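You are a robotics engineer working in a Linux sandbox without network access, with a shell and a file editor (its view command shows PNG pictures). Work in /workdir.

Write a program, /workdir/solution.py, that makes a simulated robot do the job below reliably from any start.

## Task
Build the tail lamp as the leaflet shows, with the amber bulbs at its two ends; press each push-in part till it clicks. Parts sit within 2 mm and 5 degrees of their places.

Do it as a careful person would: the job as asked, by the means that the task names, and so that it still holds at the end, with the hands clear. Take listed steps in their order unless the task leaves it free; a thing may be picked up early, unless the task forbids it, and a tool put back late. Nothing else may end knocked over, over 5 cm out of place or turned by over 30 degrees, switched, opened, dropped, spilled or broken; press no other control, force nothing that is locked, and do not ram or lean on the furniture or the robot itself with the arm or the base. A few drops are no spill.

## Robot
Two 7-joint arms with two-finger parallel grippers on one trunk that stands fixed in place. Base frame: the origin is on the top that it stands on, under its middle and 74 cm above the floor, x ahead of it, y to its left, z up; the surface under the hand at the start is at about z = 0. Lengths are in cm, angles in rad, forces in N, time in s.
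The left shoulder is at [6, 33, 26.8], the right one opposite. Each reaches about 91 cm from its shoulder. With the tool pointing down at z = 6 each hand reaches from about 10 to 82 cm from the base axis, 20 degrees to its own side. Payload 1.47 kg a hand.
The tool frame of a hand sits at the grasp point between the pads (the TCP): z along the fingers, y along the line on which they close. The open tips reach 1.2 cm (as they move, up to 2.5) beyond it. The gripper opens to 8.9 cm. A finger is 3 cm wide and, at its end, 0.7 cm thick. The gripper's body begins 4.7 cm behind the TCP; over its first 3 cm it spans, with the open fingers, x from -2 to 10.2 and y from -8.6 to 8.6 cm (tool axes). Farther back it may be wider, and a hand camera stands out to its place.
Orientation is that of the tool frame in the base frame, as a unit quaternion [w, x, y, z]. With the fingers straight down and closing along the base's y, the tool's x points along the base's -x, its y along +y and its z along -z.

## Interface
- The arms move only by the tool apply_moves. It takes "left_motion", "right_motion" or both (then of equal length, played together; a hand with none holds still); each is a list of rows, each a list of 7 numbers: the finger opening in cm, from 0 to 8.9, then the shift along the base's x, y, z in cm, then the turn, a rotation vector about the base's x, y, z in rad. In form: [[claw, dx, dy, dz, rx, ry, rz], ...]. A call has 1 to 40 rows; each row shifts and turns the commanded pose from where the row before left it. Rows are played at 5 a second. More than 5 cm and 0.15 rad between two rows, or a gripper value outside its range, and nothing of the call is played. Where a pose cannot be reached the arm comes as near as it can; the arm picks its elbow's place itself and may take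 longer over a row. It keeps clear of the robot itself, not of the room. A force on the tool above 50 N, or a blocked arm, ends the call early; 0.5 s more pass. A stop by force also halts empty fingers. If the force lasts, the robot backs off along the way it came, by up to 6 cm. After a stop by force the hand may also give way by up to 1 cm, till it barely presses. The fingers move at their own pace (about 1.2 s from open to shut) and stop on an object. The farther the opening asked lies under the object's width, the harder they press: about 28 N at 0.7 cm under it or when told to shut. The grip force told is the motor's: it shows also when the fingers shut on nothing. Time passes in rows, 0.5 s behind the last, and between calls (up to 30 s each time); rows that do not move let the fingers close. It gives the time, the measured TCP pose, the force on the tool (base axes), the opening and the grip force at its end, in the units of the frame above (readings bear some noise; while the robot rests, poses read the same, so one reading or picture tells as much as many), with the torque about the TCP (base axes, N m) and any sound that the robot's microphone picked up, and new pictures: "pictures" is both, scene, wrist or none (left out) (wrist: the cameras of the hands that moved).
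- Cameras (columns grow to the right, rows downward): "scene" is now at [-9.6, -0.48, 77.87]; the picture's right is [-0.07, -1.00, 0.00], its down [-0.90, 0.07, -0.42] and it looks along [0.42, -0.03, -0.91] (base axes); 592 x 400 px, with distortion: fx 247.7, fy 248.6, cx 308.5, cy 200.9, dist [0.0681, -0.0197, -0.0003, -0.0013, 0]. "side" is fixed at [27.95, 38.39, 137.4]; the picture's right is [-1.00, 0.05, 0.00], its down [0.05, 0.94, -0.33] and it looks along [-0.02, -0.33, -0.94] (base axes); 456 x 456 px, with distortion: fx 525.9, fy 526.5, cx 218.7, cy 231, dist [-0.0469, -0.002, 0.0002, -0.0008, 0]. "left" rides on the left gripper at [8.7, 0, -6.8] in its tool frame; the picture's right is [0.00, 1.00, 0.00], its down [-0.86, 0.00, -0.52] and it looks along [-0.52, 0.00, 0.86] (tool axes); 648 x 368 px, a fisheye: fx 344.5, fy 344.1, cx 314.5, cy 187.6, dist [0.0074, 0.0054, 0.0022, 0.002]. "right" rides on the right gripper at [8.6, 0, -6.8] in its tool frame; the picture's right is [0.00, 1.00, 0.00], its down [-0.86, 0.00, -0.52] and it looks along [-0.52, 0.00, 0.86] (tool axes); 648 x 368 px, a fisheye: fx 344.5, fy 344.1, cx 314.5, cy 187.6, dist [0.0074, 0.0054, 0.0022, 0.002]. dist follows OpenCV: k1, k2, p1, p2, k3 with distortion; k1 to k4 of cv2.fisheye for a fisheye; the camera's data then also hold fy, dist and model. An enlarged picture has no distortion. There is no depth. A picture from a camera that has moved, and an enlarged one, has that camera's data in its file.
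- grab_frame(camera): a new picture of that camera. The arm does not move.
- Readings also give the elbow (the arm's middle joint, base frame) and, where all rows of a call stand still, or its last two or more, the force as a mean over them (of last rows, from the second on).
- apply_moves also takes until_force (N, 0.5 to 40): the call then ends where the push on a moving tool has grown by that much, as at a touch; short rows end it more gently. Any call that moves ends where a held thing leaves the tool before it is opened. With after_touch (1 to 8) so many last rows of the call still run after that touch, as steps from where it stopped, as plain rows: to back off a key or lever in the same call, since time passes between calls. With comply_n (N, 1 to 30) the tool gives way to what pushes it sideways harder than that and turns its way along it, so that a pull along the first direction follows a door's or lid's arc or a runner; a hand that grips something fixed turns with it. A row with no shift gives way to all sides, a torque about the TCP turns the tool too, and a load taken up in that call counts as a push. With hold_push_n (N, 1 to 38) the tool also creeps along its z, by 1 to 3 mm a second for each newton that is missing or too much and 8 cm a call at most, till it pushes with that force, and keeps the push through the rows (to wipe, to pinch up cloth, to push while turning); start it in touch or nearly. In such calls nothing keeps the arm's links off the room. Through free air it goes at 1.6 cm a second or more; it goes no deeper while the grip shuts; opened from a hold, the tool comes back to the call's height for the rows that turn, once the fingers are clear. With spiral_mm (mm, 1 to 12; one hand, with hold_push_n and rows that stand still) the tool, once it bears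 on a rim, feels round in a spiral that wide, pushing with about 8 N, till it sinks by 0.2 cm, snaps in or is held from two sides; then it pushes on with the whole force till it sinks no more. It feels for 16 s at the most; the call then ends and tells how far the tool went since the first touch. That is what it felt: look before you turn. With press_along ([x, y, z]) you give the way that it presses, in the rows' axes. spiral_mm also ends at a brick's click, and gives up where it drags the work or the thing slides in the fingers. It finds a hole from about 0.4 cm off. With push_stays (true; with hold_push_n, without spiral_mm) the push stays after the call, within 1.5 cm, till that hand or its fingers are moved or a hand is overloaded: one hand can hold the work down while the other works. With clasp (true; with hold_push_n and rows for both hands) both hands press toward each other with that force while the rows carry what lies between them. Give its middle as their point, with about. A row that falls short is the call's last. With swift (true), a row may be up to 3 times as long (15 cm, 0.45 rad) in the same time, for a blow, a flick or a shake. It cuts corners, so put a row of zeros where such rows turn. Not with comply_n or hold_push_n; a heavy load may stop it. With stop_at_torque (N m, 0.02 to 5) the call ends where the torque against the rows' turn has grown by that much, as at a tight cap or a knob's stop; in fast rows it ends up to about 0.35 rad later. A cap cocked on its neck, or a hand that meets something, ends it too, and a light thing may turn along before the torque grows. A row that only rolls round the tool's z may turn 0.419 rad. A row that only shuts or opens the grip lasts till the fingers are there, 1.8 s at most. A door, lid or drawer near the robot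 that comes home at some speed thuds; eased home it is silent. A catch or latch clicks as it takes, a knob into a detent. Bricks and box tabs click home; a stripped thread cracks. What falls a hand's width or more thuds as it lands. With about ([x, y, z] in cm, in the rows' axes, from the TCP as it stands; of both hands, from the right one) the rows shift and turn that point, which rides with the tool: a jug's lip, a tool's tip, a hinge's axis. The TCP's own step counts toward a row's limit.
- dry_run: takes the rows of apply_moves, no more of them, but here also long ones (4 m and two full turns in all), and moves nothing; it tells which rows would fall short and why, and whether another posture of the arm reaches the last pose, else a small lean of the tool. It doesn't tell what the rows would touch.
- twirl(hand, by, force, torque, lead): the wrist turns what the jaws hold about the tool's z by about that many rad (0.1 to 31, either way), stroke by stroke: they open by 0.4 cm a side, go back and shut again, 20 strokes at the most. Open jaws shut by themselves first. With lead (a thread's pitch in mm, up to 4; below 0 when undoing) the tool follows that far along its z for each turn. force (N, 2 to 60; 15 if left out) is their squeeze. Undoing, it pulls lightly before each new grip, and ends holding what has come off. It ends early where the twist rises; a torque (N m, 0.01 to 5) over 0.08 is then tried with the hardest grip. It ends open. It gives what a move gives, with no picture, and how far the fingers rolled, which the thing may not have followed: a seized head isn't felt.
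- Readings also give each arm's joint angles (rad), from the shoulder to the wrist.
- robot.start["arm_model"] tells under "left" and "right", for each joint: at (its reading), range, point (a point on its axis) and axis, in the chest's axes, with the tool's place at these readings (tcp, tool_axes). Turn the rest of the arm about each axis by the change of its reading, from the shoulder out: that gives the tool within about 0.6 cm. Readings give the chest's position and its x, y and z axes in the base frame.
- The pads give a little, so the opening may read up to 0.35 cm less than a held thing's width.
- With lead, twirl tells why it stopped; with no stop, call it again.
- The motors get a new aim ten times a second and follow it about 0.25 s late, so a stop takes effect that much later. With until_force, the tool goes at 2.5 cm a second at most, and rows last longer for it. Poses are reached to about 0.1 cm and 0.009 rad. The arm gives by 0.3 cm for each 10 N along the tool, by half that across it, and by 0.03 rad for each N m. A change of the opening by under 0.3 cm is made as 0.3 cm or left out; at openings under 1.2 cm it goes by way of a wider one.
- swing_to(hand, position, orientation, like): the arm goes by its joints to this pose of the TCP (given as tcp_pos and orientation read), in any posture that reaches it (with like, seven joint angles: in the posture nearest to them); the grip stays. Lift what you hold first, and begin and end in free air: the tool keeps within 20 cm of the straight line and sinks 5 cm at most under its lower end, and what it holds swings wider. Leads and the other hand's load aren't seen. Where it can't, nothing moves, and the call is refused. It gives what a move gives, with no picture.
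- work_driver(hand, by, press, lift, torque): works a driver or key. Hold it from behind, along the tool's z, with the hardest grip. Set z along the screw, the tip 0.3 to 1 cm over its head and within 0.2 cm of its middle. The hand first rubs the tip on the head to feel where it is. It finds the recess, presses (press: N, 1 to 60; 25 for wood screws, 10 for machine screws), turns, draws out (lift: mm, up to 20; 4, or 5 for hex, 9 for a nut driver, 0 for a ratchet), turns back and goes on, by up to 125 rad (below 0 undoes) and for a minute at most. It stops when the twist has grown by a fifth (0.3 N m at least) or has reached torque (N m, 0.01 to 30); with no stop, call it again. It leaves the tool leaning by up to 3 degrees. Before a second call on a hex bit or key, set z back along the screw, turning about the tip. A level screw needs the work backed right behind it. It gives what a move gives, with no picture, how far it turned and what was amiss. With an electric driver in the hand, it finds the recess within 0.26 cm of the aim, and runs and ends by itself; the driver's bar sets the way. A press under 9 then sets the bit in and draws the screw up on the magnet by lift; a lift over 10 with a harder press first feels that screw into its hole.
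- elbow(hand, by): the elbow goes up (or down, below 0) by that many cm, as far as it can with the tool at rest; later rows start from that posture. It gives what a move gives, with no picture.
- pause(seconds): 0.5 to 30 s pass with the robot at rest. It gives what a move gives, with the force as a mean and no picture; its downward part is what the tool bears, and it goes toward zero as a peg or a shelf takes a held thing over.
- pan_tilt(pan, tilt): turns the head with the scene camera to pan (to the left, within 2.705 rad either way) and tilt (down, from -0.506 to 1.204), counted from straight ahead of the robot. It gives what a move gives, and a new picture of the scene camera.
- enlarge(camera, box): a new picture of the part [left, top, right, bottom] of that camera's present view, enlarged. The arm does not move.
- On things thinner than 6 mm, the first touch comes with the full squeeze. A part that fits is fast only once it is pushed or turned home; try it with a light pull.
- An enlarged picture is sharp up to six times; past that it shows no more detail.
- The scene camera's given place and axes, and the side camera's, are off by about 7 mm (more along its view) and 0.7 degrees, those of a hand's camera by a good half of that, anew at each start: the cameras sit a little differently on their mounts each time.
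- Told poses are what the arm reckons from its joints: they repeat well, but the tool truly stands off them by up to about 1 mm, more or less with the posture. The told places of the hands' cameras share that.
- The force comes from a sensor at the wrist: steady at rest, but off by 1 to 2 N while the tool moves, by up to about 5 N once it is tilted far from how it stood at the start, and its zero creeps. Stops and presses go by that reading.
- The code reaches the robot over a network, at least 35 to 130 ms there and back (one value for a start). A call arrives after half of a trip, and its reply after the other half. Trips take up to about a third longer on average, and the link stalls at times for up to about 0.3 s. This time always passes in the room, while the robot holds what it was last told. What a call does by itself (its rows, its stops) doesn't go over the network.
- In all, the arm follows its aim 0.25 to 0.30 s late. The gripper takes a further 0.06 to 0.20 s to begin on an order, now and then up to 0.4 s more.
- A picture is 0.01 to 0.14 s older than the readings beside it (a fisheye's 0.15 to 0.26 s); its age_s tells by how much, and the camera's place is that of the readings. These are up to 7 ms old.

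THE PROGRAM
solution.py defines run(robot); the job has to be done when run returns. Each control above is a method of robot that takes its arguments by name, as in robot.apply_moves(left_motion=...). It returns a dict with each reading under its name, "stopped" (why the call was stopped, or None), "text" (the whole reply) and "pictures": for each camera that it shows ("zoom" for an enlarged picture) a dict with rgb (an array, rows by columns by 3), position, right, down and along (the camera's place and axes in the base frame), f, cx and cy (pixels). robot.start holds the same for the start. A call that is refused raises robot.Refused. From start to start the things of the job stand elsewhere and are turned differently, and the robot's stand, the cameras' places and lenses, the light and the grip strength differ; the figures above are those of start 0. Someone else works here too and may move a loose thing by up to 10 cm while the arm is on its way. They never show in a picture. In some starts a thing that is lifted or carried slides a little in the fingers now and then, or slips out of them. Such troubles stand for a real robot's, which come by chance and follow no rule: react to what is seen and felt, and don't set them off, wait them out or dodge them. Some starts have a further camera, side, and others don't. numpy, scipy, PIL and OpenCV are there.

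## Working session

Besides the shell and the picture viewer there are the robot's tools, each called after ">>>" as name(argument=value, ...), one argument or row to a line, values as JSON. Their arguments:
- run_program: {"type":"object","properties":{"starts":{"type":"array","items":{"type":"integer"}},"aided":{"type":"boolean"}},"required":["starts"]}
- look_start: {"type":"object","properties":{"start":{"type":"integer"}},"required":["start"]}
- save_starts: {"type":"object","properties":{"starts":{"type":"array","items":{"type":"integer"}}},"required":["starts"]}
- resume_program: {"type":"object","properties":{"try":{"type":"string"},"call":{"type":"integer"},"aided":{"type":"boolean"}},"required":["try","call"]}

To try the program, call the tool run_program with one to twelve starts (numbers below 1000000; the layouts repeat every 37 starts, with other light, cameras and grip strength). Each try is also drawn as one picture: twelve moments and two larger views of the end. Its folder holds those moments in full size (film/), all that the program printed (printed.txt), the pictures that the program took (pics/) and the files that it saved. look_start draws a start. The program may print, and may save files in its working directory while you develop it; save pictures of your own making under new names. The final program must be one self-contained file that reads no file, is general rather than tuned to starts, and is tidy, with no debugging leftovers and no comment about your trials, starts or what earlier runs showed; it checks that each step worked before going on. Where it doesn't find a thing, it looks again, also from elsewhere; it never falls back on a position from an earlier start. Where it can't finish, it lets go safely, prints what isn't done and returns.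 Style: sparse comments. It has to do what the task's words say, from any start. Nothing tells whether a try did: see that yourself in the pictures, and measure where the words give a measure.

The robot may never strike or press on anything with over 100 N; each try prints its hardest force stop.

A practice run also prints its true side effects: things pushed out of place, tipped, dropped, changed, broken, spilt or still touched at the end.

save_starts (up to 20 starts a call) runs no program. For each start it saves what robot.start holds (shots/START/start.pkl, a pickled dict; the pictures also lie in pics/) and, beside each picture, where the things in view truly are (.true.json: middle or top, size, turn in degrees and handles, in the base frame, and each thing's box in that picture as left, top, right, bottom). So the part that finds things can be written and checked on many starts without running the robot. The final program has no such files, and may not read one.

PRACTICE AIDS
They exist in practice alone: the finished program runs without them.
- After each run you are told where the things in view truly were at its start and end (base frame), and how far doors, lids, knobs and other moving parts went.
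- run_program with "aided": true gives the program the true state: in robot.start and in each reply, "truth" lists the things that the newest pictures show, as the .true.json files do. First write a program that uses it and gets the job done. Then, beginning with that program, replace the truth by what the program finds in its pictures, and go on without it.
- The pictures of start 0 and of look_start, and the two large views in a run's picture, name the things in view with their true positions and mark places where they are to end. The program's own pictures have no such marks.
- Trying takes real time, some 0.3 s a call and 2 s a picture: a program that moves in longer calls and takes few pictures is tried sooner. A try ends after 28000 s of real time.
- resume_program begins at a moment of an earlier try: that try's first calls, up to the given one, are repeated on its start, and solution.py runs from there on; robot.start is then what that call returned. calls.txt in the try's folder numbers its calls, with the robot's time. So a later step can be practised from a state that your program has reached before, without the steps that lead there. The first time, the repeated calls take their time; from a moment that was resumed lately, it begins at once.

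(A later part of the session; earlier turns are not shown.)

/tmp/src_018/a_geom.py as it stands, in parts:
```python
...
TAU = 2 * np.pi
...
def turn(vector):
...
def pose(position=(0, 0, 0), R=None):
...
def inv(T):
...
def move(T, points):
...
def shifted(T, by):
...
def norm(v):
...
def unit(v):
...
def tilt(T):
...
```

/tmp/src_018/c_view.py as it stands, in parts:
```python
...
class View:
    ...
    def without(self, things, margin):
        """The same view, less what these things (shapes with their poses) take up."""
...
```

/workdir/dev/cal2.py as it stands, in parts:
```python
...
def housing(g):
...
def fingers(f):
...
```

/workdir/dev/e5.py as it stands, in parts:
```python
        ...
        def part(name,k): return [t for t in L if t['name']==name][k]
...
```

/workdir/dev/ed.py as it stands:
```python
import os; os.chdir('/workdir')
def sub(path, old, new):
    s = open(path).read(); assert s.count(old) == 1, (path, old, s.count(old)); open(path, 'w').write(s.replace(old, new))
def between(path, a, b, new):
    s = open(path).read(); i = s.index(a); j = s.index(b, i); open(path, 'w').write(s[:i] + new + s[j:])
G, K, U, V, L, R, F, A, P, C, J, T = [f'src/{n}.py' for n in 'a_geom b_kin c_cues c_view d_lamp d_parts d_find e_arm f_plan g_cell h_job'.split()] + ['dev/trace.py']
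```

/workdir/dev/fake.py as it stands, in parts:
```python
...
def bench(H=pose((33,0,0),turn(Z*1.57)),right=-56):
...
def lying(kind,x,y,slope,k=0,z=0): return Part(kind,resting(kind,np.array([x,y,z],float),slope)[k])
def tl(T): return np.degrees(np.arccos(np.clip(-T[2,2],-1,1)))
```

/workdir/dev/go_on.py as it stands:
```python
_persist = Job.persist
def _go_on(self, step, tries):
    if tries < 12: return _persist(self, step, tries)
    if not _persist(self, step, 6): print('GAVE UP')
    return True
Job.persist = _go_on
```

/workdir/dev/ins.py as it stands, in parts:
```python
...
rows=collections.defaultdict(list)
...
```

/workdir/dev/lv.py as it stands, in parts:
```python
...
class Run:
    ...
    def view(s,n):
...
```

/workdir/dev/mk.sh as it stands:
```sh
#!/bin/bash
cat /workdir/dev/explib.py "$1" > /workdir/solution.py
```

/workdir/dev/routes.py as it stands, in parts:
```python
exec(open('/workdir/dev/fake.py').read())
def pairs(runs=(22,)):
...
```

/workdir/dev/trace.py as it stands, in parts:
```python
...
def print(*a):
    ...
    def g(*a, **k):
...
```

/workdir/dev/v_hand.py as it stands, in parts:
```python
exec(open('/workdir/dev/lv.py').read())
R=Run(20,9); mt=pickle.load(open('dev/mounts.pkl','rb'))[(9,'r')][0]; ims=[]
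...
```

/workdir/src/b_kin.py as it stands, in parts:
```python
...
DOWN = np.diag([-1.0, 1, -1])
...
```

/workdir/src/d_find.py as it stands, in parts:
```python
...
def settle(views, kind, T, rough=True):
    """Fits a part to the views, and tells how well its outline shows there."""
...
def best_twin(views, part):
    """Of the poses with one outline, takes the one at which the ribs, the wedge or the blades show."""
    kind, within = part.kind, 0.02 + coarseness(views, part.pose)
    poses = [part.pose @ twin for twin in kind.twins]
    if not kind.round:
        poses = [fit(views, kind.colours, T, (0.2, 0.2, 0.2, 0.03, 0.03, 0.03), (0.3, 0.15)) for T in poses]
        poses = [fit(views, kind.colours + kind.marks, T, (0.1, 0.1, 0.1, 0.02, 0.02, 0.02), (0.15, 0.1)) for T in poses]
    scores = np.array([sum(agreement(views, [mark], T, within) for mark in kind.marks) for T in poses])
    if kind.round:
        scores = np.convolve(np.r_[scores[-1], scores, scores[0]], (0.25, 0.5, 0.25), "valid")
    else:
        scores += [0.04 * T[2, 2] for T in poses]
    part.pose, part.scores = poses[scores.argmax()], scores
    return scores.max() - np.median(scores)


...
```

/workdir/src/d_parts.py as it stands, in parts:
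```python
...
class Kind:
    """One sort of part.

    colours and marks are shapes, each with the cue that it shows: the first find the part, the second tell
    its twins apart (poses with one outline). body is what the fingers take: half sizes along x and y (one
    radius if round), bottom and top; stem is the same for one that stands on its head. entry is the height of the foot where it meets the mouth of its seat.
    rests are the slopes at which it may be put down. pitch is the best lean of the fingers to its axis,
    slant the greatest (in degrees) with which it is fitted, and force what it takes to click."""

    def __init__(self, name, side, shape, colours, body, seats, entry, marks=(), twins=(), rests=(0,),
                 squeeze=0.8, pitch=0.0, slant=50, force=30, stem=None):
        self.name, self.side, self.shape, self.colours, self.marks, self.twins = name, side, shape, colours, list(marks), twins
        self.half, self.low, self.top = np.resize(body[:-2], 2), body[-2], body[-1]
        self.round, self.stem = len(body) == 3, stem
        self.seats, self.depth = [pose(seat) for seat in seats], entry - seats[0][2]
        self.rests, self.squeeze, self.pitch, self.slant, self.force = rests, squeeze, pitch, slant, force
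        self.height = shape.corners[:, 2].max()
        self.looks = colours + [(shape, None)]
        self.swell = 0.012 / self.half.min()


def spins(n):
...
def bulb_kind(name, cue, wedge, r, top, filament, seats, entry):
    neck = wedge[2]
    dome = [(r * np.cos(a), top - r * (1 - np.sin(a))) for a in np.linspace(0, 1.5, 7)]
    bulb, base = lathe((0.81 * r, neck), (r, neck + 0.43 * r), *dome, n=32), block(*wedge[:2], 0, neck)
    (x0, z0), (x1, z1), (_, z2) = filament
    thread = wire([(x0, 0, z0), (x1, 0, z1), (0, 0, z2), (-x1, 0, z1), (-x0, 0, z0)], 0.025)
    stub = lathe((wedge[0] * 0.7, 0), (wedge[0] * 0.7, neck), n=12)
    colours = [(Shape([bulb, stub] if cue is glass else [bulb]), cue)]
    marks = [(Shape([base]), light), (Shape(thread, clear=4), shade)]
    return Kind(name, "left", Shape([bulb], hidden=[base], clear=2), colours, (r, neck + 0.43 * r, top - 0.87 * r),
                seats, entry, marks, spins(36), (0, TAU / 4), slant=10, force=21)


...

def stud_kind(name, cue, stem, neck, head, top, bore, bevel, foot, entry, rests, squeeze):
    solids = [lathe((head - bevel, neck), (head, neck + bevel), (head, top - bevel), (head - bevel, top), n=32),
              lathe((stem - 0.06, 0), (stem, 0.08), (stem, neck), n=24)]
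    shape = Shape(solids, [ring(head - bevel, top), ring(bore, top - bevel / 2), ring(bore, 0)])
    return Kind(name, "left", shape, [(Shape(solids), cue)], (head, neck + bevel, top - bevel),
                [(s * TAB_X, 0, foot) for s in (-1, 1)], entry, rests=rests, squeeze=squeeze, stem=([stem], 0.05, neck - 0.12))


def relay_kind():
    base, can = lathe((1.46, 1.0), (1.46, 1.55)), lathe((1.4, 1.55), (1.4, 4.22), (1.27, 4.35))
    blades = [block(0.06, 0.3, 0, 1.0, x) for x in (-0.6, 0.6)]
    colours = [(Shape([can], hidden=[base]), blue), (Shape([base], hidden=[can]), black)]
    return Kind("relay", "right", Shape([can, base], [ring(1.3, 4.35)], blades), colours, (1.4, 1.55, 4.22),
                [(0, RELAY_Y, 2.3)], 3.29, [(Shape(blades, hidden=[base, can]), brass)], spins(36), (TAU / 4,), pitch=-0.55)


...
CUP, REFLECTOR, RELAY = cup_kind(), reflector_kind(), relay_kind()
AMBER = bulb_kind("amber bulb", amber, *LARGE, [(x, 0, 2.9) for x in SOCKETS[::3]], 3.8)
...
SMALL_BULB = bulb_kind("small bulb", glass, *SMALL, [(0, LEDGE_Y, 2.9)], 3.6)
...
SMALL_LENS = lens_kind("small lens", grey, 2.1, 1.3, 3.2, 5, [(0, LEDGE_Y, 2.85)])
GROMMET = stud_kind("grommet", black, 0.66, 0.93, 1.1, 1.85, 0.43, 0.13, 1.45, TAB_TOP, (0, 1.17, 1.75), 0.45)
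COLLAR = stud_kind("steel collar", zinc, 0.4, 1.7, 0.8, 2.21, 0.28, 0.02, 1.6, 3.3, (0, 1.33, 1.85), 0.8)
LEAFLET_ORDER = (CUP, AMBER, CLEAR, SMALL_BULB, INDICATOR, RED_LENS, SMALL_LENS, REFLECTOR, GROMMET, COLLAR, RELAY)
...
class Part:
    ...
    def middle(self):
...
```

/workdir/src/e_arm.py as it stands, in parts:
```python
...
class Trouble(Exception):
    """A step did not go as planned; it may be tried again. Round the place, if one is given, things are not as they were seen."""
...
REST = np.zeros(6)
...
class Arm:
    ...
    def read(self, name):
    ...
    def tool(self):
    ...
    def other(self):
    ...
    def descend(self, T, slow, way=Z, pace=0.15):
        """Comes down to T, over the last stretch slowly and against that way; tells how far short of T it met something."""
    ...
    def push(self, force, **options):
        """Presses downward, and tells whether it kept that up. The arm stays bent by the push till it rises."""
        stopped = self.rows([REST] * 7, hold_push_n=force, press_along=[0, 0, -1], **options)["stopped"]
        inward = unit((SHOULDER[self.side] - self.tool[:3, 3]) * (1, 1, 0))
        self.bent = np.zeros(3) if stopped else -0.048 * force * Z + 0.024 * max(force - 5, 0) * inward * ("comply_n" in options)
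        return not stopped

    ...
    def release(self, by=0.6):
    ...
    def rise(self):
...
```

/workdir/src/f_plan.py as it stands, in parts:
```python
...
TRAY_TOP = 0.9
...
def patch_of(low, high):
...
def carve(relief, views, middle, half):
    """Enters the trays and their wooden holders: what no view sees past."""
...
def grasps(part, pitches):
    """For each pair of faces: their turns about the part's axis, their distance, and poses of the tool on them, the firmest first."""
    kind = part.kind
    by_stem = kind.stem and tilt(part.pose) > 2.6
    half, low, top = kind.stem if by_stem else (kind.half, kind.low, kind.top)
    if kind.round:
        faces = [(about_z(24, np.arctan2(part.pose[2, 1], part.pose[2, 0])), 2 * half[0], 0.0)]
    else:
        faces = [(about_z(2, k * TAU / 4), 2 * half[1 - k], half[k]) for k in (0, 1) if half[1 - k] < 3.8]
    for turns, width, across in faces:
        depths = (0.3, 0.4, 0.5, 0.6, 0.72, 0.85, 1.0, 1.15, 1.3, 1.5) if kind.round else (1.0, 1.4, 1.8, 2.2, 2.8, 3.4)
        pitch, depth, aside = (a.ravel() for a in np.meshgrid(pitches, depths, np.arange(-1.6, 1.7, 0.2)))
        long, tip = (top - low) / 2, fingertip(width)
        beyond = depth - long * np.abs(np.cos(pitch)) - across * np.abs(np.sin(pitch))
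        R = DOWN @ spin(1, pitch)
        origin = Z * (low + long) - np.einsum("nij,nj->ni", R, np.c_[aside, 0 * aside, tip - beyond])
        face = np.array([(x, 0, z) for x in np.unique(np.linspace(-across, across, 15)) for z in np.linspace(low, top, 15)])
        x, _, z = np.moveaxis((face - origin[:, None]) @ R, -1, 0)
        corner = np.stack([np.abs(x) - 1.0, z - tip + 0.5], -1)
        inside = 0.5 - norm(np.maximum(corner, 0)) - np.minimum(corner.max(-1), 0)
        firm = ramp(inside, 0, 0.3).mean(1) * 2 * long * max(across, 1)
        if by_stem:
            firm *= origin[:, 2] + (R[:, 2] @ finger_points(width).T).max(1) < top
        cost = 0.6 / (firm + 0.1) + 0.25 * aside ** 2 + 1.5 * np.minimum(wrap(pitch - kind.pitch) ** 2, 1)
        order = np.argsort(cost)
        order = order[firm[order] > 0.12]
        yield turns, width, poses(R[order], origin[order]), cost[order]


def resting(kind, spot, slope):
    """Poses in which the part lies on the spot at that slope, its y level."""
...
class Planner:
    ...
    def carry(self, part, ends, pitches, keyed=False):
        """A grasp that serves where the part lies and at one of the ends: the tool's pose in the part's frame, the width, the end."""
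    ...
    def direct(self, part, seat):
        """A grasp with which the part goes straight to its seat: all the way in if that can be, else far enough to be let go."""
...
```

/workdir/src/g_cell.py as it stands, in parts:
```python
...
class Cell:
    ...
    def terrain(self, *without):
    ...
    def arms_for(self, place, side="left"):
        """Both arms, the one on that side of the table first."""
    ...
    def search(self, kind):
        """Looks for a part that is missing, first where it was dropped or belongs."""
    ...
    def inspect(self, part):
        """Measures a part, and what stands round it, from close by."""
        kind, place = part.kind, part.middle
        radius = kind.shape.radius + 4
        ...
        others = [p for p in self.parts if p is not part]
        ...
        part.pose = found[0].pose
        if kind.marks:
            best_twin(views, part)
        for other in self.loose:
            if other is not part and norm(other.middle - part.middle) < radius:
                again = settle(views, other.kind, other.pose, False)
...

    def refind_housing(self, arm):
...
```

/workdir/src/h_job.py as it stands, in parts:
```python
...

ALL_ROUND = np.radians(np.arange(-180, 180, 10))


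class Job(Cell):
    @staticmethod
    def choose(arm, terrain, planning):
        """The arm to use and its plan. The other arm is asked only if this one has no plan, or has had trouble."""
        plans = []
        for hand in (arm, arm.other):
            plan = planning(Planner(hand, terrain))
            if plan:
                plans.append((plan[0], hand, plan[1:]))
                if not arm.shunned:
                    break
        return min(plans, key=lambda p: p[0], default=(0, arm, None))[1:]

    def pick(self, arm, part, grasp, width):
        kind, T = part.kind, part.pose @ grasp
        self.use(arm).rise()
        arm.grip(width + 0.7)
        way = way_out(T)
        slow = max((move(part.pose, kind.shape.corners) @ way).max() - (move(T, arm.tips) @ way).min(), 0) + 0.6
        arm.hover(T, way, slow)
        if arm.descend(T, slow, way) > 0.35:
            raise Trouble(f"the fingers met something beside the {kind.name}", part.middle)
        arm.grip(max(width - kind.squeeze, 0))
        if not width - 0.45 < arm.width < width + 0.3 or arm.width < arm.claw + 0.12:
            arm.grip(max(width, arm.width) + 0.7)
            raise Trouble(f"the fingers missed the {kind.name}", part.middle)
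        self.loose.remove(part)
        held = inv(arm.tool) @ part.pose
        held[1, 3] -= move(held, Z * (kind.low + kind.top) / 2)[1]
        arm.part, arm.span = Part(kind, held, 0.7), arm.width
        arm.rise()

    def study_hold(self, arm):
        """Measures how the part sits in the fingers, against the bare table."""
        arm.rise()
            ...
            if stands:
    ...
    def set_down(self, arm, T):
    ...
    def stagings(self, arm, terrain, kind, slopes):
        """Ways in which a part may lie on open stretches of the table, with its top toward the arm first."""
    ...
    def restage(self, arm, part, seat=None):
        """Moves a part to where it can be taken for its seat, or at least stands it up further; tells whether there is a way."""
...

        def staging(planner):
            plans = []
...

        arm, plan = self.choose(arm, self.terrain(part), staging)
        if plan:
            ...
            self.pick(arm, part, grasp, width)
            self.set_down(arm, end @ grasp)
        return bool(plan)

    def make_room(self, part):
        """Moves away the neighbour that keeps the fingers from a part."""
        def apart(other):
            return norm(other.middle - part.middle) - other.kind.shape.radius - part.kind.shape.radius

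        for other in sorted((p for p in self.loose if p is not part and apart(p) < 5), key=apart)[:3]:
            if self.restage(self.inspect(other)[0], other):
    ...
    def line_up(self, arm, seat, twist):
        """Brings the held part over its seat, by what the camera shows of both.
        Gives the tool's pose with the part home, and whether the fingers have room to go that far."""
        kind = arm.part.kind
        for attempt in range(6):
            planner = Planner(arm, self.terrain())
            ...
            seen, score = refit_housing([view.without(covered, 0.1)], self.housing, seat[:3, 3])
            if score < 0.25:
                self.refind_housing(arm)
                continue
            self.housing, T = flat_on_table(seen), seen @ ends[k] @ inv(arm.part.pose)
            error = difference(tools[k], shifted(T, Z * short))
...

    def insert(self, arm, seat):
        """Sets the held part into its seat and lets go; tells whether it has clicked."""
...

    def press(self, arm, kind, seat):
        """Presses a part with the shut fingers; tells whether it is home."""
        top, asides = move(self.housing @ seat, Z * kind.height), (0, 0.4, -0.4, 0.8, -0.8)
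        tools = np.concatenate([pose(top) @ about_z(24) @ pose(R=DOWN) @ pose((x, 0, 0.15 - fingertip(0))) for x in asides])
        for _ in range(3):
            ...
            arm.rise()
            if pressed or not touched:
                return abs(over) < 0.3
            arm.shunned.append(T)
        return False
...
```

```bash
cd /workdir && python dev/ins.py 22,18 grommet relay | tr '|' '\n' | cut -c1-120 | paste -sd'|' | cut -c1-2500; grep -n "def best_twin" -A3 src/d_find.py; grep -n "flip" src/*.py
```

```text
grommet | 0:643 t10F 0.06 P0.06 p* | 1:744 t20F 0.79 S(0.17)-0.09 P-0.11 p* | 12:689 t20F 0.89 S(0.08)0.08 P0.06 p* | 12:743 t8F 0.76 S(0.07)0.17 P0.16 X | 16:811 t20F 0.74 S(0.07)0.22 P0.20 p* | 3:600 t0F 0.78 S(0.13)0.05 P0.03 p* | 3:632 t11F 0.12 P0.09 X | 4:549 t30F 0.17 P0.15 p* | 4:581 t9F 0.12 P0.11 p* | 7:675 t0F 0.18 P0.17 p* | 7:714 t10F 0.15 P0.14 p* | 9:581 t0F 0.28 P0.25 p* | 9:613 t11F 0.20 P0.19 X | 0:1495 t20F 0.84 S(0.89)-0.05 P-0.04 | 1:697 t0F 0.11 P0.09 p* | 10:901 t10F 0.31 P0.30 p* | 10:982 t0F 0.12 P0.12 p* | 12:699 t0F 0.85 S(0.49)0.10 P0.10 | 16:911 t2F 0.25 P0.24 p* | 3:619 t0F 0.77 S(0.27)0.12 P0.12 p* | 3:678 t18F 0.21 P0.18 p* | 7:696 t2F 0.16 P0.16 p* | 7:730 t30F 1.02 S(0.07)0.85 X | 7:768 t0F 0.82 S(0.05)0.14 P0.13 p* | 9:700 t1F 0.88 S(0.41)0.17 P0.14|relay | 0:946 t20T 0.67 S(0.22)0.22 P0.21 p* X | 12:851 t20T 0.71 S(0.18)0.11 P0.11 p* X | 16:1029 t29T 0.77 S(0.04)-0.02* P-0.05 X | 3:810 t38T 0.95 S(0.32)0.33 P0.30 p* X | 4:698 t38T 1.01 S(0.30)0.47 P0.46 p* X | 7:902 t20T 0.66 S(0.29)-0.02 P-0.02 p* X | 9:818 t20T 0.80 S(0.06)0.21 P0.21 p* X | 0:2009 t20T 0.93 S(0.19)0.39 P0.39 p* | 10:1246 t41T 0.71 S(0.24)0.06 P0.06 p* | 12:1025 t20T 0.65 P0.64 FAIL | 12:1095 t53T 0.64 P0.61 p* | 16:1231 t20T 0.94 S(0.31)0.40 P0.40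 p* | 3:845 t49F 0.56 P0.28 p* | 7:912 t21T 0.97 S(0.27)0.46 P0.46 p* | 9:1065 t30T 0.65 P0.59 p*
111:def best_twin(views, part):
112-    """Of the poses with one outline, takes the one at which the ribs, the wedge or the blades show."""
113-    kind, within = part.kind, 0.02 + coarseness(views, part.pose)
114-    poses = [part.pose @ twin for twin in kind.twins]
```

```bash
cd /workdir && cat > /tmp/e1.py <<'EOF'
exec(open('/workdir/dev/ed.py').read())
# 1 bulbs: either way up
sub(R, '''                 squeeze=0.8, pitch=0.0, slant=50, force=30, stem=None):''', '''                 squeeze=0.8, pitch=0.0, slant=50, force=30, stem=None, flips=(), bite=0.3):''')
sub(R, "self.round, self.stem = len(body) == 3, stem", "self.round, self.stem, self.flips, self.bite = len(body) == 3, stem, flips, bite")
sub(R, "seats, entry, marks, spins(36), (0, TAU / 4), slant=10, force=21)", "seats, entry, marks, spins(36), (0, TAU / 4), slant=10, force=21, flips=[pose(Z * (neck + top), DOWN)])")
sub(R, "spins(36), (TAU / 4,), pitch=-0.55)", "spins(36), (0, TAU / 4),\n                pitch=-0.35, slant=30)")
sub(R, "entry, rests, squeeze):", "entry, **handling):")
sub(R, "entry, rests=rests, squeeze=squeeze, stem=([stem], 0.05, neck - 0.12))", "entry, stem=([stem], 0.05, neck - 0.12), **handling)")
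sub(R, "TAB_TOP, (0, 1.17, 1.75), 0.45)", "TAB_TOP, rests=(0, 1.17, 1.75), squeeze=0.45, bite=0.5)")
sub(R, "3.3, (0, 1.33, 1.85), 0.8)", "3.3, rests=(0, 1.33, 1.85))")
sub(F, "    return scores.max() - np.median(scores)\n", "    return scores.max()\n")
sub(C, '''        if kind.marks:
            best_twin(views, part)
''', '''        if kind.marks:
            stances = [part] + [settle(views, kind, part.pose @ flip) for flip in kind.flips]
            part.pose = max(stances, key=lambda stance: best_twin(views, stance)).pose
''')
sub(P, '''        pitch, depth, aside = (a''', '''        depths = [depth for depth in depths if by_stem or depth >= kind.bite]
        pitch, depth, aside = (a''')
# 2 restage
between(J, "        def staging(planner):", "        arm, plan = self.choose(arm, self.terrain(part), staging)", '''        def leads_on(planner, staged):
            flatter = [s for s in kind.rests if 0.1 < tilt(staged.pose) - s < 1.8]
            return (planner.direct(staged, self.housing @ seat)
                    or any(planner.carry(staged, resting(kind, staged.middle * (1, 1, 0), s), ALL_ROUND) for s in flatter))

        def staging(planner):
            plans = []
            for ends in self.stagings(planner.arm, planner.terrain, kind, slopes):
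                plan = planner.carry(part, ends, ALL_ROUND)
                if len(plans) > 7 or plan and plans and tilt(plan[3]) > tilt(plans[0][3]) + 0.1:
                    break
                if plan and (seat is None or leads_on(planner, Part(kind, plan[3]))):
                    return plan
                plans += [plan] if plan else []
            return plans[part.tries % len(plans)] if plans else None

'''.replace('flatter','steeper'))
sub(J, '''            self.set_down(arm, end @ grasp)
''', '''            self.set_down(arm, end @ grasp)
            self.loose[-1].tries = part.tries
''')
# 3 line_up
sub(J, '''        kind = arm.part.kind
        for attempt in range(6):''', '''        kind, lost = arm.part.kind, False
        for attempt in range(6):''')
sub(J, '''            if score < 0.25:
                self.refind_housing(arm)
                continue
''', '''            if score < 0.25 and not lost:
                self.refind_housing(arm)
                lost = True
                continue
            seen = seen if score > 0.25 else self.housing
''')
# 4, 6 insert
between(J, "    def insert(self, arm, seat):", "    def press(self", '''    @staticmethod
    def tap_in(arm, T, inside):
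        """Taps round the seat till a soft part sinks in; a spiral would wring it in the fingers."""
        across = unit(np.cross(T[:3, 1], Z))
        for x, y in TAPS:
            arm.rows([np.r_[0.35 * Z, 0, 0, 0], REST])
            arm.descend(shifted(T, x * across + y * np.cross(Z, across) - 0.4 * Z), arm.part.kind.depth + 0.6, pace=0.07)
            if arm.tool[2, 3] < inside:
                return

    def insert(self, arm, seat):
        """Sets the held part into its seat and lets go; tells whether it has clicked."""
        kind, heard = arm.part.kind, len(self.sounds)
        for twist in (0, 0.12, -0.12) if kind.round and kind.marks else (0, 0):
            T, roomy = self.line_up(arm, seat, twist)
            inside = T[2, 3] + 0.5 * kind.depth + (0.05 if kind in (RELAY, GROMMET) else 0.16)
            if not arm.descend(shifted(T, -0.55 * Z), max(kind.depth, 0 if kind.round else 1.8) + 1.05, pace=0.1):
                continue
            if arm.tool[2, 3] > inside and kind is GROMMET:
                self.tap_in(arm, T, inside)
            elif arm.tool[2, 3] > inside:
                arm.push(8, spiral_mm=3)
            if arm.tool[2, 3] < inside:
                firm = roomy and T[2, 2] < -0.97 and kind not in (CUP, GROMMET, COLLAR)
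                arm.push(kind.force if firm else 5, comply_n=2)
                arm.release()
                self.loose.append(Part(kind, self.housing @ seat))
                arm.rise()
                return kind not in (CUP, COLLAR) and self.sounds[heard:][-1:] == ["snap"]
            self.study_hold(arm)
        raise Trouble(f"the {kind.name} does not find its seat")

''')
sub(J, "ALL_ROUND = np.radians(np.arange(-180, 180, 10))\n", "ALL_ROUND = np.radians(np.arange(-180, 180, 10))\nTAPS = [(s * x, y) for x, ys in ((0.16, [0]), (0.08, [0.14, -0.14]), (0.32, [0]), (0.24, [0.14, -0.14])) for y in ys for s in (1, -1)]\n")
EOF
python /tmp/e1.py && python dev/ins.py 22,18 bulb lens cup collar reflector | python -c "
import sys,re
for l in sys.stdin:
    k=l.split('|')[0]; a=[]
    for e in l.split('|')[1:]:
        m=re.search(r' t\d+[TF] (-?[\d.]+)( S\([\d.]+\)(-?[\d.]+))?',e)
        if m: a.append(m[1]+('>'+m[3] if m[2] else ''))
    print(k,' '.join(sorted(a,key=lambda s:float(s.split('>')[0]))))
"; grep -n -E "grommet \[31\.|^##" runs/022_start9/log.txt | tail -20 | cut -c1-170
```

```text
reflector cup  -0.06 -0.05 -0.05 -0.04 -0.03 -0.03 -0.03 -0.03 -0.02 -0.01 -0.01 -0.01 -0.01 -0.01 -0.01 -0.01 -0.01 -0.01 -0.01 0.00 0.00 0.00 0.00 0.00 0.01 0.01 0.01 0.02 0.02 0.02 0.02 0.03 0.03 0.03 0.03 0.03 0.03 0.04 0.04 0.04 0.05 0.06 0.06 0.06 0.06 0.07 0.08 0.08 0.14 0.22 0.40 0.41 0.55 0.74>-0.08 0.77>-0.09 0.78>-0.03 0.78>-0.10 0.78>-0.02 0.80>-0.02 0.81>-0.02 0.85>-0.02 0.86>0.05 0.92>0.02
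amber bulb  0.04 0.08 0.10 0.11 0.12 0.12 0.12 0.15 0.15 0.15 0.15 0.16 0.16 0.17 0.17 0.18 0.18 0.19 0.19 0.20 0.21 0.52 0.58 0.64>0.06 0.66>0.19 0.89>0.35 0.89>0.13 0.91>0.15 0.91>0.55
clear bulb  0.11 0.12 0.13 0.13 0.14 0.14 0.14 0.16 0.16 0.17 0.18 0.19 0.19 0.19 0.19 0.20 0.21 0.22 0.22 0.22 0.28 0.29 0.67>0.05 0.72>0.06 0.73>0.20 0.76>0.14 0.80>0.84 0.81>1.15 0.81>0.16 0.86>0.78 0.88>0.75 0.94>0.75 0.95>0.39 0.97>0.86 0.99>0.84 0.99>0.82 1.02>0.86 1.05>0.22 1.74 2.87 2.90
small bulb  0.10 0.14 0.14 0.15 0.16 0.18 0.19 0.20 0.35 0.38 0.39 0.43>-0.23 0.50 0.56>0.09 0.57>-0.01
indicator lens  0.12 0.14 0.14 0.15 0.16 0.17 0.17 0.17 0.18 0.18 0.18 0.18 0.19 0.19 0.22 0.23 0.25 0.26 0.33 0.43>0.06 0.46>0.10 0.46>0.12 0.48>0.17 0.49>0.22 0.54>0.19 0.58>0.20 0.60>0.29 0.60>0.20 0.60>0.22 0.61>0.24 0.67>0.31 1.79>1.73 1.83>1.80 1.83>1.68 1.84>1.80 1.84>1.33 1.86>1.82
red lens  0.08 0.09 0.11 0.13 0.17 0.20 0.21 0.24 0.31 0.49>0.17 0.51>0.14 0.53>0.08 0.56>0.11 0.66>0.19 0.70>-0.15 1.79>0.31 3.76
small lens  0.21 0.24 0.25 0.27 0.30 0.30 0.31 0.31 0.31 0.33 0.36 0.38 0.55>0.03 0.56>0.12 0.58>0.54 0.60>0.36 0.62>0.36 0.67>0.65 0.70>0.65 0.74>0.54 0.81>0.65 0.97>0.77 1.53>0.65 2.09>0.68 2.10>0.60 2.12>0.70 2.33>0.72 2.44>0.77
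round reflector  0.04 0.11 0.12 0.12 0.15 0.16 0.16 0.18 0.18 0.19 0.20 0.20 0.22 0.24 0.24 0.24 0.26 0.29 0.30 0.30 0.76>0.13 0.80>0.16 0.81>0.13 0.83>0.24 0.84>0.19 0.84>0.10 0.87>0.80 0.88>0.17 0.89>0.86 0.92>0.17 0.93>0.84 0.93>0.25 0.94>0.87 0.94>0.91 0.95>0.94 0.95>0.92 0.96>0.93 0.96>0.97 0.96>0.91 0.96>0.93 0.97>0.96 0.97>0.92 0.99>0.95 1.00>0.98 1.00>0.96 1.02>0.92 1.03>1.00 1.03>0.95 1.04>1.01
steel collar  -0.59 -0.55 -0.54 -0.35 -0.19 -0.19 -0.10 -0.04 0.01 0.10 0.12 0.28 1.31>0.26 1.43>0.19 1.43>0.18 1.45>0.16 1.48>0.22 1.50>0.28 1.53>0.19 1.53>0.28 1.54>0.17 1.54>0.21 1.54>0.11 1.57>0.20 1.58>0.05 1.74>0.17 2.48>0.33 2.49>0.67 2.50 2.53 2.54
1063:> restage left <grommet [31.62 32.62  1.77] t178 y0 s0.55> {[14.4   0.    1.45] t0 y0}
1065:> make_room <grommet [31.62 32.62  1.77] t178 y0 s0.55>
1066:## Trying again: the fingers find no way to the grommet.
1068:> inspect <grommet [31.62 32.62  1.77] t178 y0 s0.55>
1072:< find [V172 V173 V174] grommet = [<grommet [31.63 32.62  1.75] t177 y159 s0.52>] 0.55/0.70 0.3s
1073:< inspect  = [left [V172 V173 V174]] <grommet [31.63 32.62  1.75] t177 y159 s0.55> 0.5s
1074:> sits <grommet [31.63 32.62  1.75] t177 y159 s0.55> {[14.4   0.    1.45] t0 y0} [V172 V173 V174]
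1076:< direct <grommet [31.63 32.62  1.75] t177 y159 s0.55> {[ 34.83 -10.24   1.45] t0 y-89} = None  0.0s
1077:< direct <grommet [31.63 32.62  1.75] t177 y159 s0.55> {[ 34.83 -10.24   1.45] t0 y-89} = None  0.0s
1078:> restage left <grommet [31.63 32.62  1.75] t177 y159 s0.55> {[14.4   0.    1.45] t0 y0}
1080:> make_room <grommet [31.63 32.62  1.75] t177 y159 s0.55>
1081:## Trying again: the fingers find no way to the grommet.
1082:## GAVE UP
1099:## Trying again: there is no free way for the arm.
1155:## Trying again: the arm stopped: stopped (left hand): the force on the tool passed its limit at 50 N (the readings are from after the stop); the commanded pose is n
1292:## Trying again: the fingers find no way to the steel collar.
1308:## Trying again: the fingers find no way to the steel collar.
1342:## Trying again: the fingers find no way to the steel collar.
1343:## GAVE UP
1393:## The tail lamp is built.
```

```bash
cd /workdir && python dev/lv.py 22 9:172,173,174 c=3 s=.6 && python dev/ins.py 22 reflector "small lens" | grep -v cup | cut -c1-1500
```

```text
small lens | 0:687 t3T 0.97 S(1.03)0.77 X | 0:696 t3T 2.33 S(1.13)0.72 X | 0:730 t0T 2.10 S(0.88)0.60 X | 0:739 t2T 2.44 S(1.22)0.77 X | 0:777 t0T 1.53 S(0.64)0.65 X | 0:786 t1T 2.09 S(0.96)0.68 X | 0:817 t0T 2.12 S(0.92)0.70 X | 0:826 t0T 0.81 S(0.99)0.65 X | 0:859 t20T 0.74 S(0.43)0.54 X | 0:868 t20T 0.58 S(0.32)0.54 X | 0:902 t20T 0.67 S(0.93)0.65 X | 0:915 t20T 0.70 S(0.53)0.65 X | 1:530 t30T 0.56 S(0.19)0.12 P0.10 p* | 10:690 t7T 0.36 P0.10* | 12:519 t38T 0.55 S(0.13)0.03 P0.03 p* | 16:652 t3T 0.30 P0.12* | 3:446 t3T 0.25 P-0.29* | 7:541 t54T 0.38 P0.02 p* | 9:497 t12T 0.24 P0.01*
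round reflector | 0:948 t18F 1.00 S(0.30)0.98 X | 0:957 t17F 0.99 S(0.33)0.95 X | 0:993 t10F 0.94 S(0.44)0.87 X | 0:1002 t9F 0.93 S(0.44)0.84 X | 0:1040 t1F 0.04 P0.04 | 0:1084 t10F 0.96 S(0.29)0.93 X | 0:1093 t11F 1.00 S(0.26)0.96 X | 0:1127 t11F 0.95 S(0.37)0.94 X | 0:1140 t11F 0.96 S(0.31)0.97 X | 0:1176 t20F 0.94 S(0.40)0.91 X | 0:1185 t21F 0.95 S(0.39)0.92 X | 0:1217 t0F 0.96 S(0.20)0.91 X | 0:1226 t2F 0.96 S(0.22)0.93 X | 0:1264 t0F 1.03 S(0.35)1.00 X | 0:1273 t0F 1.03 S(0.46)0.95 X | 0:1356 t2F 0.89 S(0.35)0.86 X | 0:1365 t3F 0.87 S(0.46)0.80 X | 0:1398 t19F 1.04 S(0.31)1.01 X | 0:1407 t17F 0.97 S(0.20)0.96 X | 0:1444 t10F 0.97 S(0.37)0.92 X | 0:1453 t9F 1.02 S(0.48)0.92 X | 1:590 t10F 0.84 S(0.08)0.19 P0.15 p* | 1:646 t11F 0.16 P0.15 p* | 10:719 t1F 0.24 P0.23 p* | 10:749 t0F 0.20 P0.18 p* p p | 12:578 t1F 0.19 P0.18 p* | 12:637 t30F 0.11 P0.09 p* | 16:677 t11F 0.84 S(0.10)0.10 P0.09 p* | 16:708 t0F 0.20 P0.18 p* | 3:495 t0F 0.12 P0.09 p* | 3:529 t19F 0.30 P0.12 p* | 7:573 t29F 0.93 S(0.15)0.25 P0.25 p* | 7:636 t1F 0.92 S(0.13)0.17 P0.15 p* | 9:525 t51F 0.26 P0.25 p* | 9:568 t38F 0.24 P0.23 p*
```

View /workdir/pics/m.png

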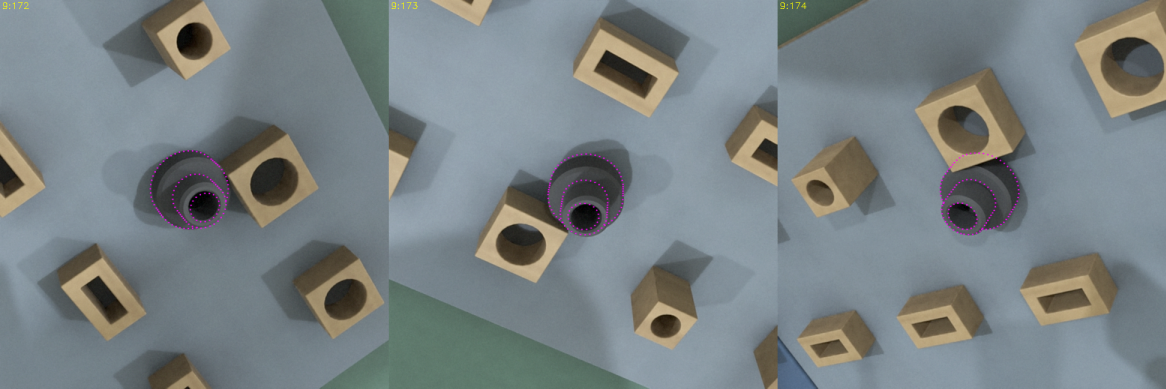

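```bash
cd /workdir && cat > /tmp/t3.py <<'EOF'
import sys
sys.argv=['x']
exec(open('/workdir/dev/lv.py').read())
exec(open('/workdir/dev/fake.py').read())
KINDS={k.name:k for k in LEAFLET_ORDER}
R=Run(22,9);views=[R.view(n) for n in (172,173,174)]
r,j=bench(views[0].l['housing'])
part=Part(GROMMET,views[0].l['fits'][0][1]);j.loose=[part]
carve(j.relief,[v.without([part.thing],.08) for v in views],part.middle,5.5)
patch,flat=patch_of(part.middle[:2]-3,part.middle[:2]+3)
print('\n'.join(''.join('%d'%int(h*3) for h in row) for row in j.relief[patch][::2]))
got=[]
j.pick=lambda arm,part,g,w: got.append((arm.side[0],round(tl(part.pose@g)),g[:3,3])); j.set_down=lambda arm,T: got.append((T[:3,3].round(0),round(tl(T))))
t=time.time();print(j.restage(j.arms['left'],part,GROMMET.seats[1]),got,time.time()-t)
EOF
python /tmp/t3.py; grep -n -E "^> survey|^< survey|grommet \[3[01]\." runs/022_start9/log.txt | cut -c1-150 | head -20
```

```text
222226666662222222222222222222222222222222
222222222222222222222222222222222222222222
222222222222222222222222222222222222222222
222222222222222222222222222222222222222222
222222222222222222222222222222222222222222
222222222222222222022222222222222222222222
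222222222222222220000000222222222222222222
222222222222222000000000000222222222222222
222222222222220000000000000022222222222222
222222222222220000000000000002222222222222
666666666666600000000000000000222222222222
677777777778888000000000000000222222222222
677888888888888000000000000002222222222222
677888888888888000000000000222222222222222
677888888888866222220002222222222222222222
677888888888872222222222222222222222222222
677766667777772222222222222222222222222222
266666666666662222222222222222222222222222
222222222222222222222222222222222222222222
222222222222222222222222222222222222222222
222222222222222222222222222222222222222222
True [('l', 57, array([-1.3 , -0.12, -1.71])), (array([44., 26.,  3.]), 20)] 0.3589811325073242
16:> survey [ 33. -29.   1.] 40 [indicator lens red lens small lens round reflector relay]
27:< survey  = None 
36:> survey [33. 31.  1.] 40 [reflector cup amber bulb clear bulb small bulb grommet]
48:< survey  = None 
530:> survey [34.54  3.74  1.  ] 30
537:< survey  = None 
749:> survey [24.47 53.35  1.  ] 30
758:< survey  = None 
931:> survey [34.16 18.56  1.  ] 30
938:< survey  = None 
954:> survey [25.58 33.19  1.  ] 30
959:< survey  = None 
985:> survey [23.69 53.12  1.  ] 30
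992:< survey  = None 
1022:> survey [35.65 31.49  1.  ] 30
1029:< find [V162 V163 V164 V165] grommet = [<grommet [31.59 32.61  1.81] t179 y-0 s0.55> <grommet [30.01 38.01  1.14] t70 y-20 s0.27> <grommet [35.98
1030:< survey  = None 
1034:   <grommet [31.59 32.61  1.81] t179 y-0 s0.55>
1035:   doubtful <grommet [21.   43.75  1.09] t59 y-17 s0.23> <steel collar [18.64 22.83  2.56] t136 y-138 s0.39> <grommet [30.01 38.01  1.14] t70 y-2
1038:> inspect <grommet [31.59 32.61  1.81] t179 y-0 s0.55>
```

```bash
cd /workdir && cat > /tmp/e2.py <<'EOF'
exec(open('/workdir/dev/ed.py').read())
sub(A, '''        stopped = self.rows([REST] * 7, hold_push_n=force, press_along=[0, 0, -1], **options)["stopped"]
''', '''        stages = (0.55 * force, force) if force > 25 else (force,)
        stopped = any(self.rows([REST] * 7, hold_push_n=stage, press_along=[0, 0, -1], **options)["stopped"] for stage in stages)
''')
sub(J, '''                return kind not in (CUP, COLLAR) and self.sounds[heard:][-1:] == ["snap"]
''', '''                return self.clicked(kind, heard)
''')
sub(J, '''    @staticmethod
    def tap_in(''', '''    def clicked(self, kind, heard):
        """Whether the part has clicked home since that many sounds were heard. Cups and collars do not click."""
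        return kind not in (CUP, COLLAR) and self.sounds[heard:][-1:] == ["snap"]

    @staticmethod
    def tap_in(''')
sub(J, '''        top, asides = move(self.housing @ seat, Z * kind.height), (0, 0.4, -0.4, 0.8, -0.8)
''', '''        top, asides, heard = move(self.housing @ seat, Z * kind.height), (0, 0.4, -0.4, 0.8, -0.8), len(self.sounds)
''')
sub(J, '''            if pressed or not touched:
                return abs(over) < 0.3
''', '''            if self.clicked(kind, heard) or pressed or not touched:
                return self.clicked(kind, heard) or abs(over) < 0.3
''')
sub(J, '''        """Moves away the neighbour that keeps the fingers from a part."""
        def apart(other):
            return norm(other.middle - part.middle) - other.kind.shape.radius - part.kind.shape.radius

''', '''        """By turns, forgets what was taken to stand round a part, or moves away the neighbour that keeps the fingers from it."""
        def apart(other):
            return norm(other.middle - part.middle) - other.kind.shape.radius - part.kind.shape.radius

        if part.tries % 2:
            reach = part.kind.shape.radius + 2
            patch = patch_of(part.middle[:2] - reach, part.middle[:2] + reach)[0]
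            self.relief[patch] = np.minimum(self.relief[patch], TRAY_TOP)
            self.doubtful = [other for other in self.doubtful if apart(other) > 3]
            return
''')
sub(R, '''    radius if round), bottom and top; stem is the same for one that stands on its head. entry is the height of the foot where it meets the mouth of its seat.
    rests are the slopes at which it may be put down. pitch is the best lean of the fingers to its axis,
    slant the greatest (in degrees) with which it is fitted, and force what it takes to click."""''', '''    radius if round), bottom and top; stem is the same for one that stands on its head. entry is the height of
    the foot where it meets the mouth of its seat. rests are the slopes at which it may be put down, and flips
    the poses upside down that look much like it. pitch is the best lean of the fingers to its axis, slant the
    greatest (in degrees) with which it is fitted, bite the least depth of a grasp, and force what it takes to click."""''')
EOF
python /tmp/e2.py && grep -n "^DOWN" src/*.py && ./mk.sh dev dev/go_on.py && cat > /tmp/t4.py <<'EOF'
exec(open('/workdir/dev/fake.py').read())
r,j=bench(pose((29.34,-4.9,0),turn(Z*np.radians(-177))))
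def chain(part,seat):
    j.loose=[part];t=time.time();txt=f'{part.kind.name} {part.middle.round(1)} t{np.degrees(tilt(part.pose)):.0f}:'
    for n in range(5):
        part.tries+=1
        arms=j.arms_for(part.middle,part.kind.side)
        arm,plan=j.choose(arms[0],j.terrain(part),lambda pl:pl.direct(part,j.housing@seat))
        if plan: txt+=f' DIRECT {arm.side[0]} t{tl(part.pose@plan[0]):.0f}';break
        g={}
        j.pick=lambda arm,part,gr,w: g.update(g=gr,a=arm.side[0],t=tl(part.pose@gr))
        def sd(arm,T): j.loose=[Part(part.kind,T@inv(g['g']))]; g['u']=tl(T)
        j.set_down=sd
        if not j.restage(arm,part,seat): txt+=' NONE';break
        part=j.loose[0];txt+=f" {g['a']}{g['t']:.0f}/{g['u']:.0f}>{part.middle[:2].round()}t{np.degrees(tilt(part.pose)):.0f}"
    print(txt,'%.0fs'%(time.time()-t),flush=True)
j.fitted=[Part(k,s) for k in LEAFLET_ORDER[:1] for s in k.seats]
for k in range(0,12,2): chain(lying(AMBER,23.1,8.85,TAU/4,k),AMBER.seats[1])
for k in range(0,12,3): chain(lying(SMALL_BULB,18,40,TAU/4,k),SMALL_BULB.seats[0])
j.fitted=[Part(k,s) for k in LEAFLET_ORDER[:8] for s in k.seats]
for x,y in ((14.7,37.4),(24,53),(30,30)):
    for s in (0,1.17,np.pi): chain(lying(GROMMET,x,y,s),GROMMET.seats[0])
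j.fitted=[Part(k,s) for k in LEAFLET_ORDER[:10] for s in k.seats]
for x,y in ((17,-37),(30,-30)):
    chain(lying(RELAY,x,y,0),RELAY.seats[0])
    for k in (0,3,6,9):
        p=lying(RELAY,x,y,TAU/4,k); p.pose=p.pose@pose(R=turn(Z*k*.37)); chain(p,RELAY.seats[0])
EOF
timeout 560 python /tmp/t4.py
```

```text
src/b_kin.py:13:DOWN = np.diag([-1.0, 1, -1])
2014 solution.py
amber bulb [23.1  8.8  1. ] t90: l50/40>[31. 13.]t0 DIRECT l t0 1s
amber bulb [23.1  8.8  1. ] t90: l60/30>[31. 13.]t0 DIRECT l t0 1s
amber bulb [23.1  8.8  1. ] t90: l10/10>[31. 13.]t90 l60/30>[31. 13.]t0 DIRECT l t0 2s
amber bulb [23.1  8.8  1. ] t90: l50/40>[31. 13.]t0 DIRECT l t0 1s
amber bulb [23.1  8.8  1. ] t90: l52/40>[31. 13.]t0 DIRECT l t0 1s
amber bulb [23.1  8.8  1. ] t90: l40/40>[31. 13.]t90 l60/30>[31. 13.]t0 DIRECT l t0 2s
small bulb [18.  40.   0.6] t90: l60/30>[31. 13.]t0 DIRECT l t0 1s
small bulb [18.  40.   0.6] t90: l30/30>[31. 13.]t90 l60/30>[31. 13.]t0 DIRECT l t0 2s
small bulb [18.  40.   0.6] t90: l30/30>[31. 13.]t90 l60/30>[31. 13.]t0 DIRECT l t0 2s
small bulb [18.  40.   0.6] t90: l30/30>[31. 13.]t90 l60/30>[31. 13.]t0 DIRECT l t0 2s
grommet [14.7 37.4  0.9] t0: l40/40>[31. 13.]t0 DIRECT l t0 4s
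grommet [14.7 37.4  1. ] t67: DIRECT l t57 0s
grommet [14.7 37.4  0.9] t180: l40/40>[31. 13.]t180 l60/20>[31. 13.]t100 l10/23>[31. 13.]t67 DIRECT r t48 5s
grommet [24.  53.   0.9] t0: DIRECT l t0 1s
grommet [24. 53.  1.] t67: NONE 9s
grommet [24.  53.   0.9] t180: l60/20>[31. 13.]t100 l10/23>[31. 13.]t67 DIRECT r t48 2s
grommet [30.  30.   0.9] t0: DIRECT l t0 1s
grommet [30. 30.  1.] t67: DIRECT l t57 0s
grommet [30.  30.   0.9] t180: l60/20>[31. 13.]t100 l10/23>[31. 13.]t67 DIRECT r t48 2s
relay [ 17.  -37.    2.2] t0: DIRECT r t30 0s
relay [ 17.  -37.    1.5] t90: r60/30>[ 31. -20.]t0 DIRECT r t10 1s
relay [ 17.  -37.    1.5] t90: NONE 10s
relay [ 17.  -37.    1.5] t90: r60/60>[ 31. -20.]t90 DIRECT l t61 2s
relay [ 17.  -37.    1.5] t90: NONE 13s
relay [ 30.  -30.    2.2] t0: DIRECT r t20 0s
relay [ 30.  -30.    1.5] t90: r50/40>[ 31. -20.]t0 DIRECT r t10 1s
relay [ 30.  -30.    1.5] t90: r50/40>[ 31. -20.]t0 DIRECT r t10 1s
relay [ 30.  -30.    1.5] t90: r10/10>[ 31. -20.]t90 r50/40>[ 31. -20.]t0 DIRECT r t10 5s
relay [ 30.  -30.    1.5] t90: r30/60>[ 31. -20.]t0 DIRECT r t10 1s
```

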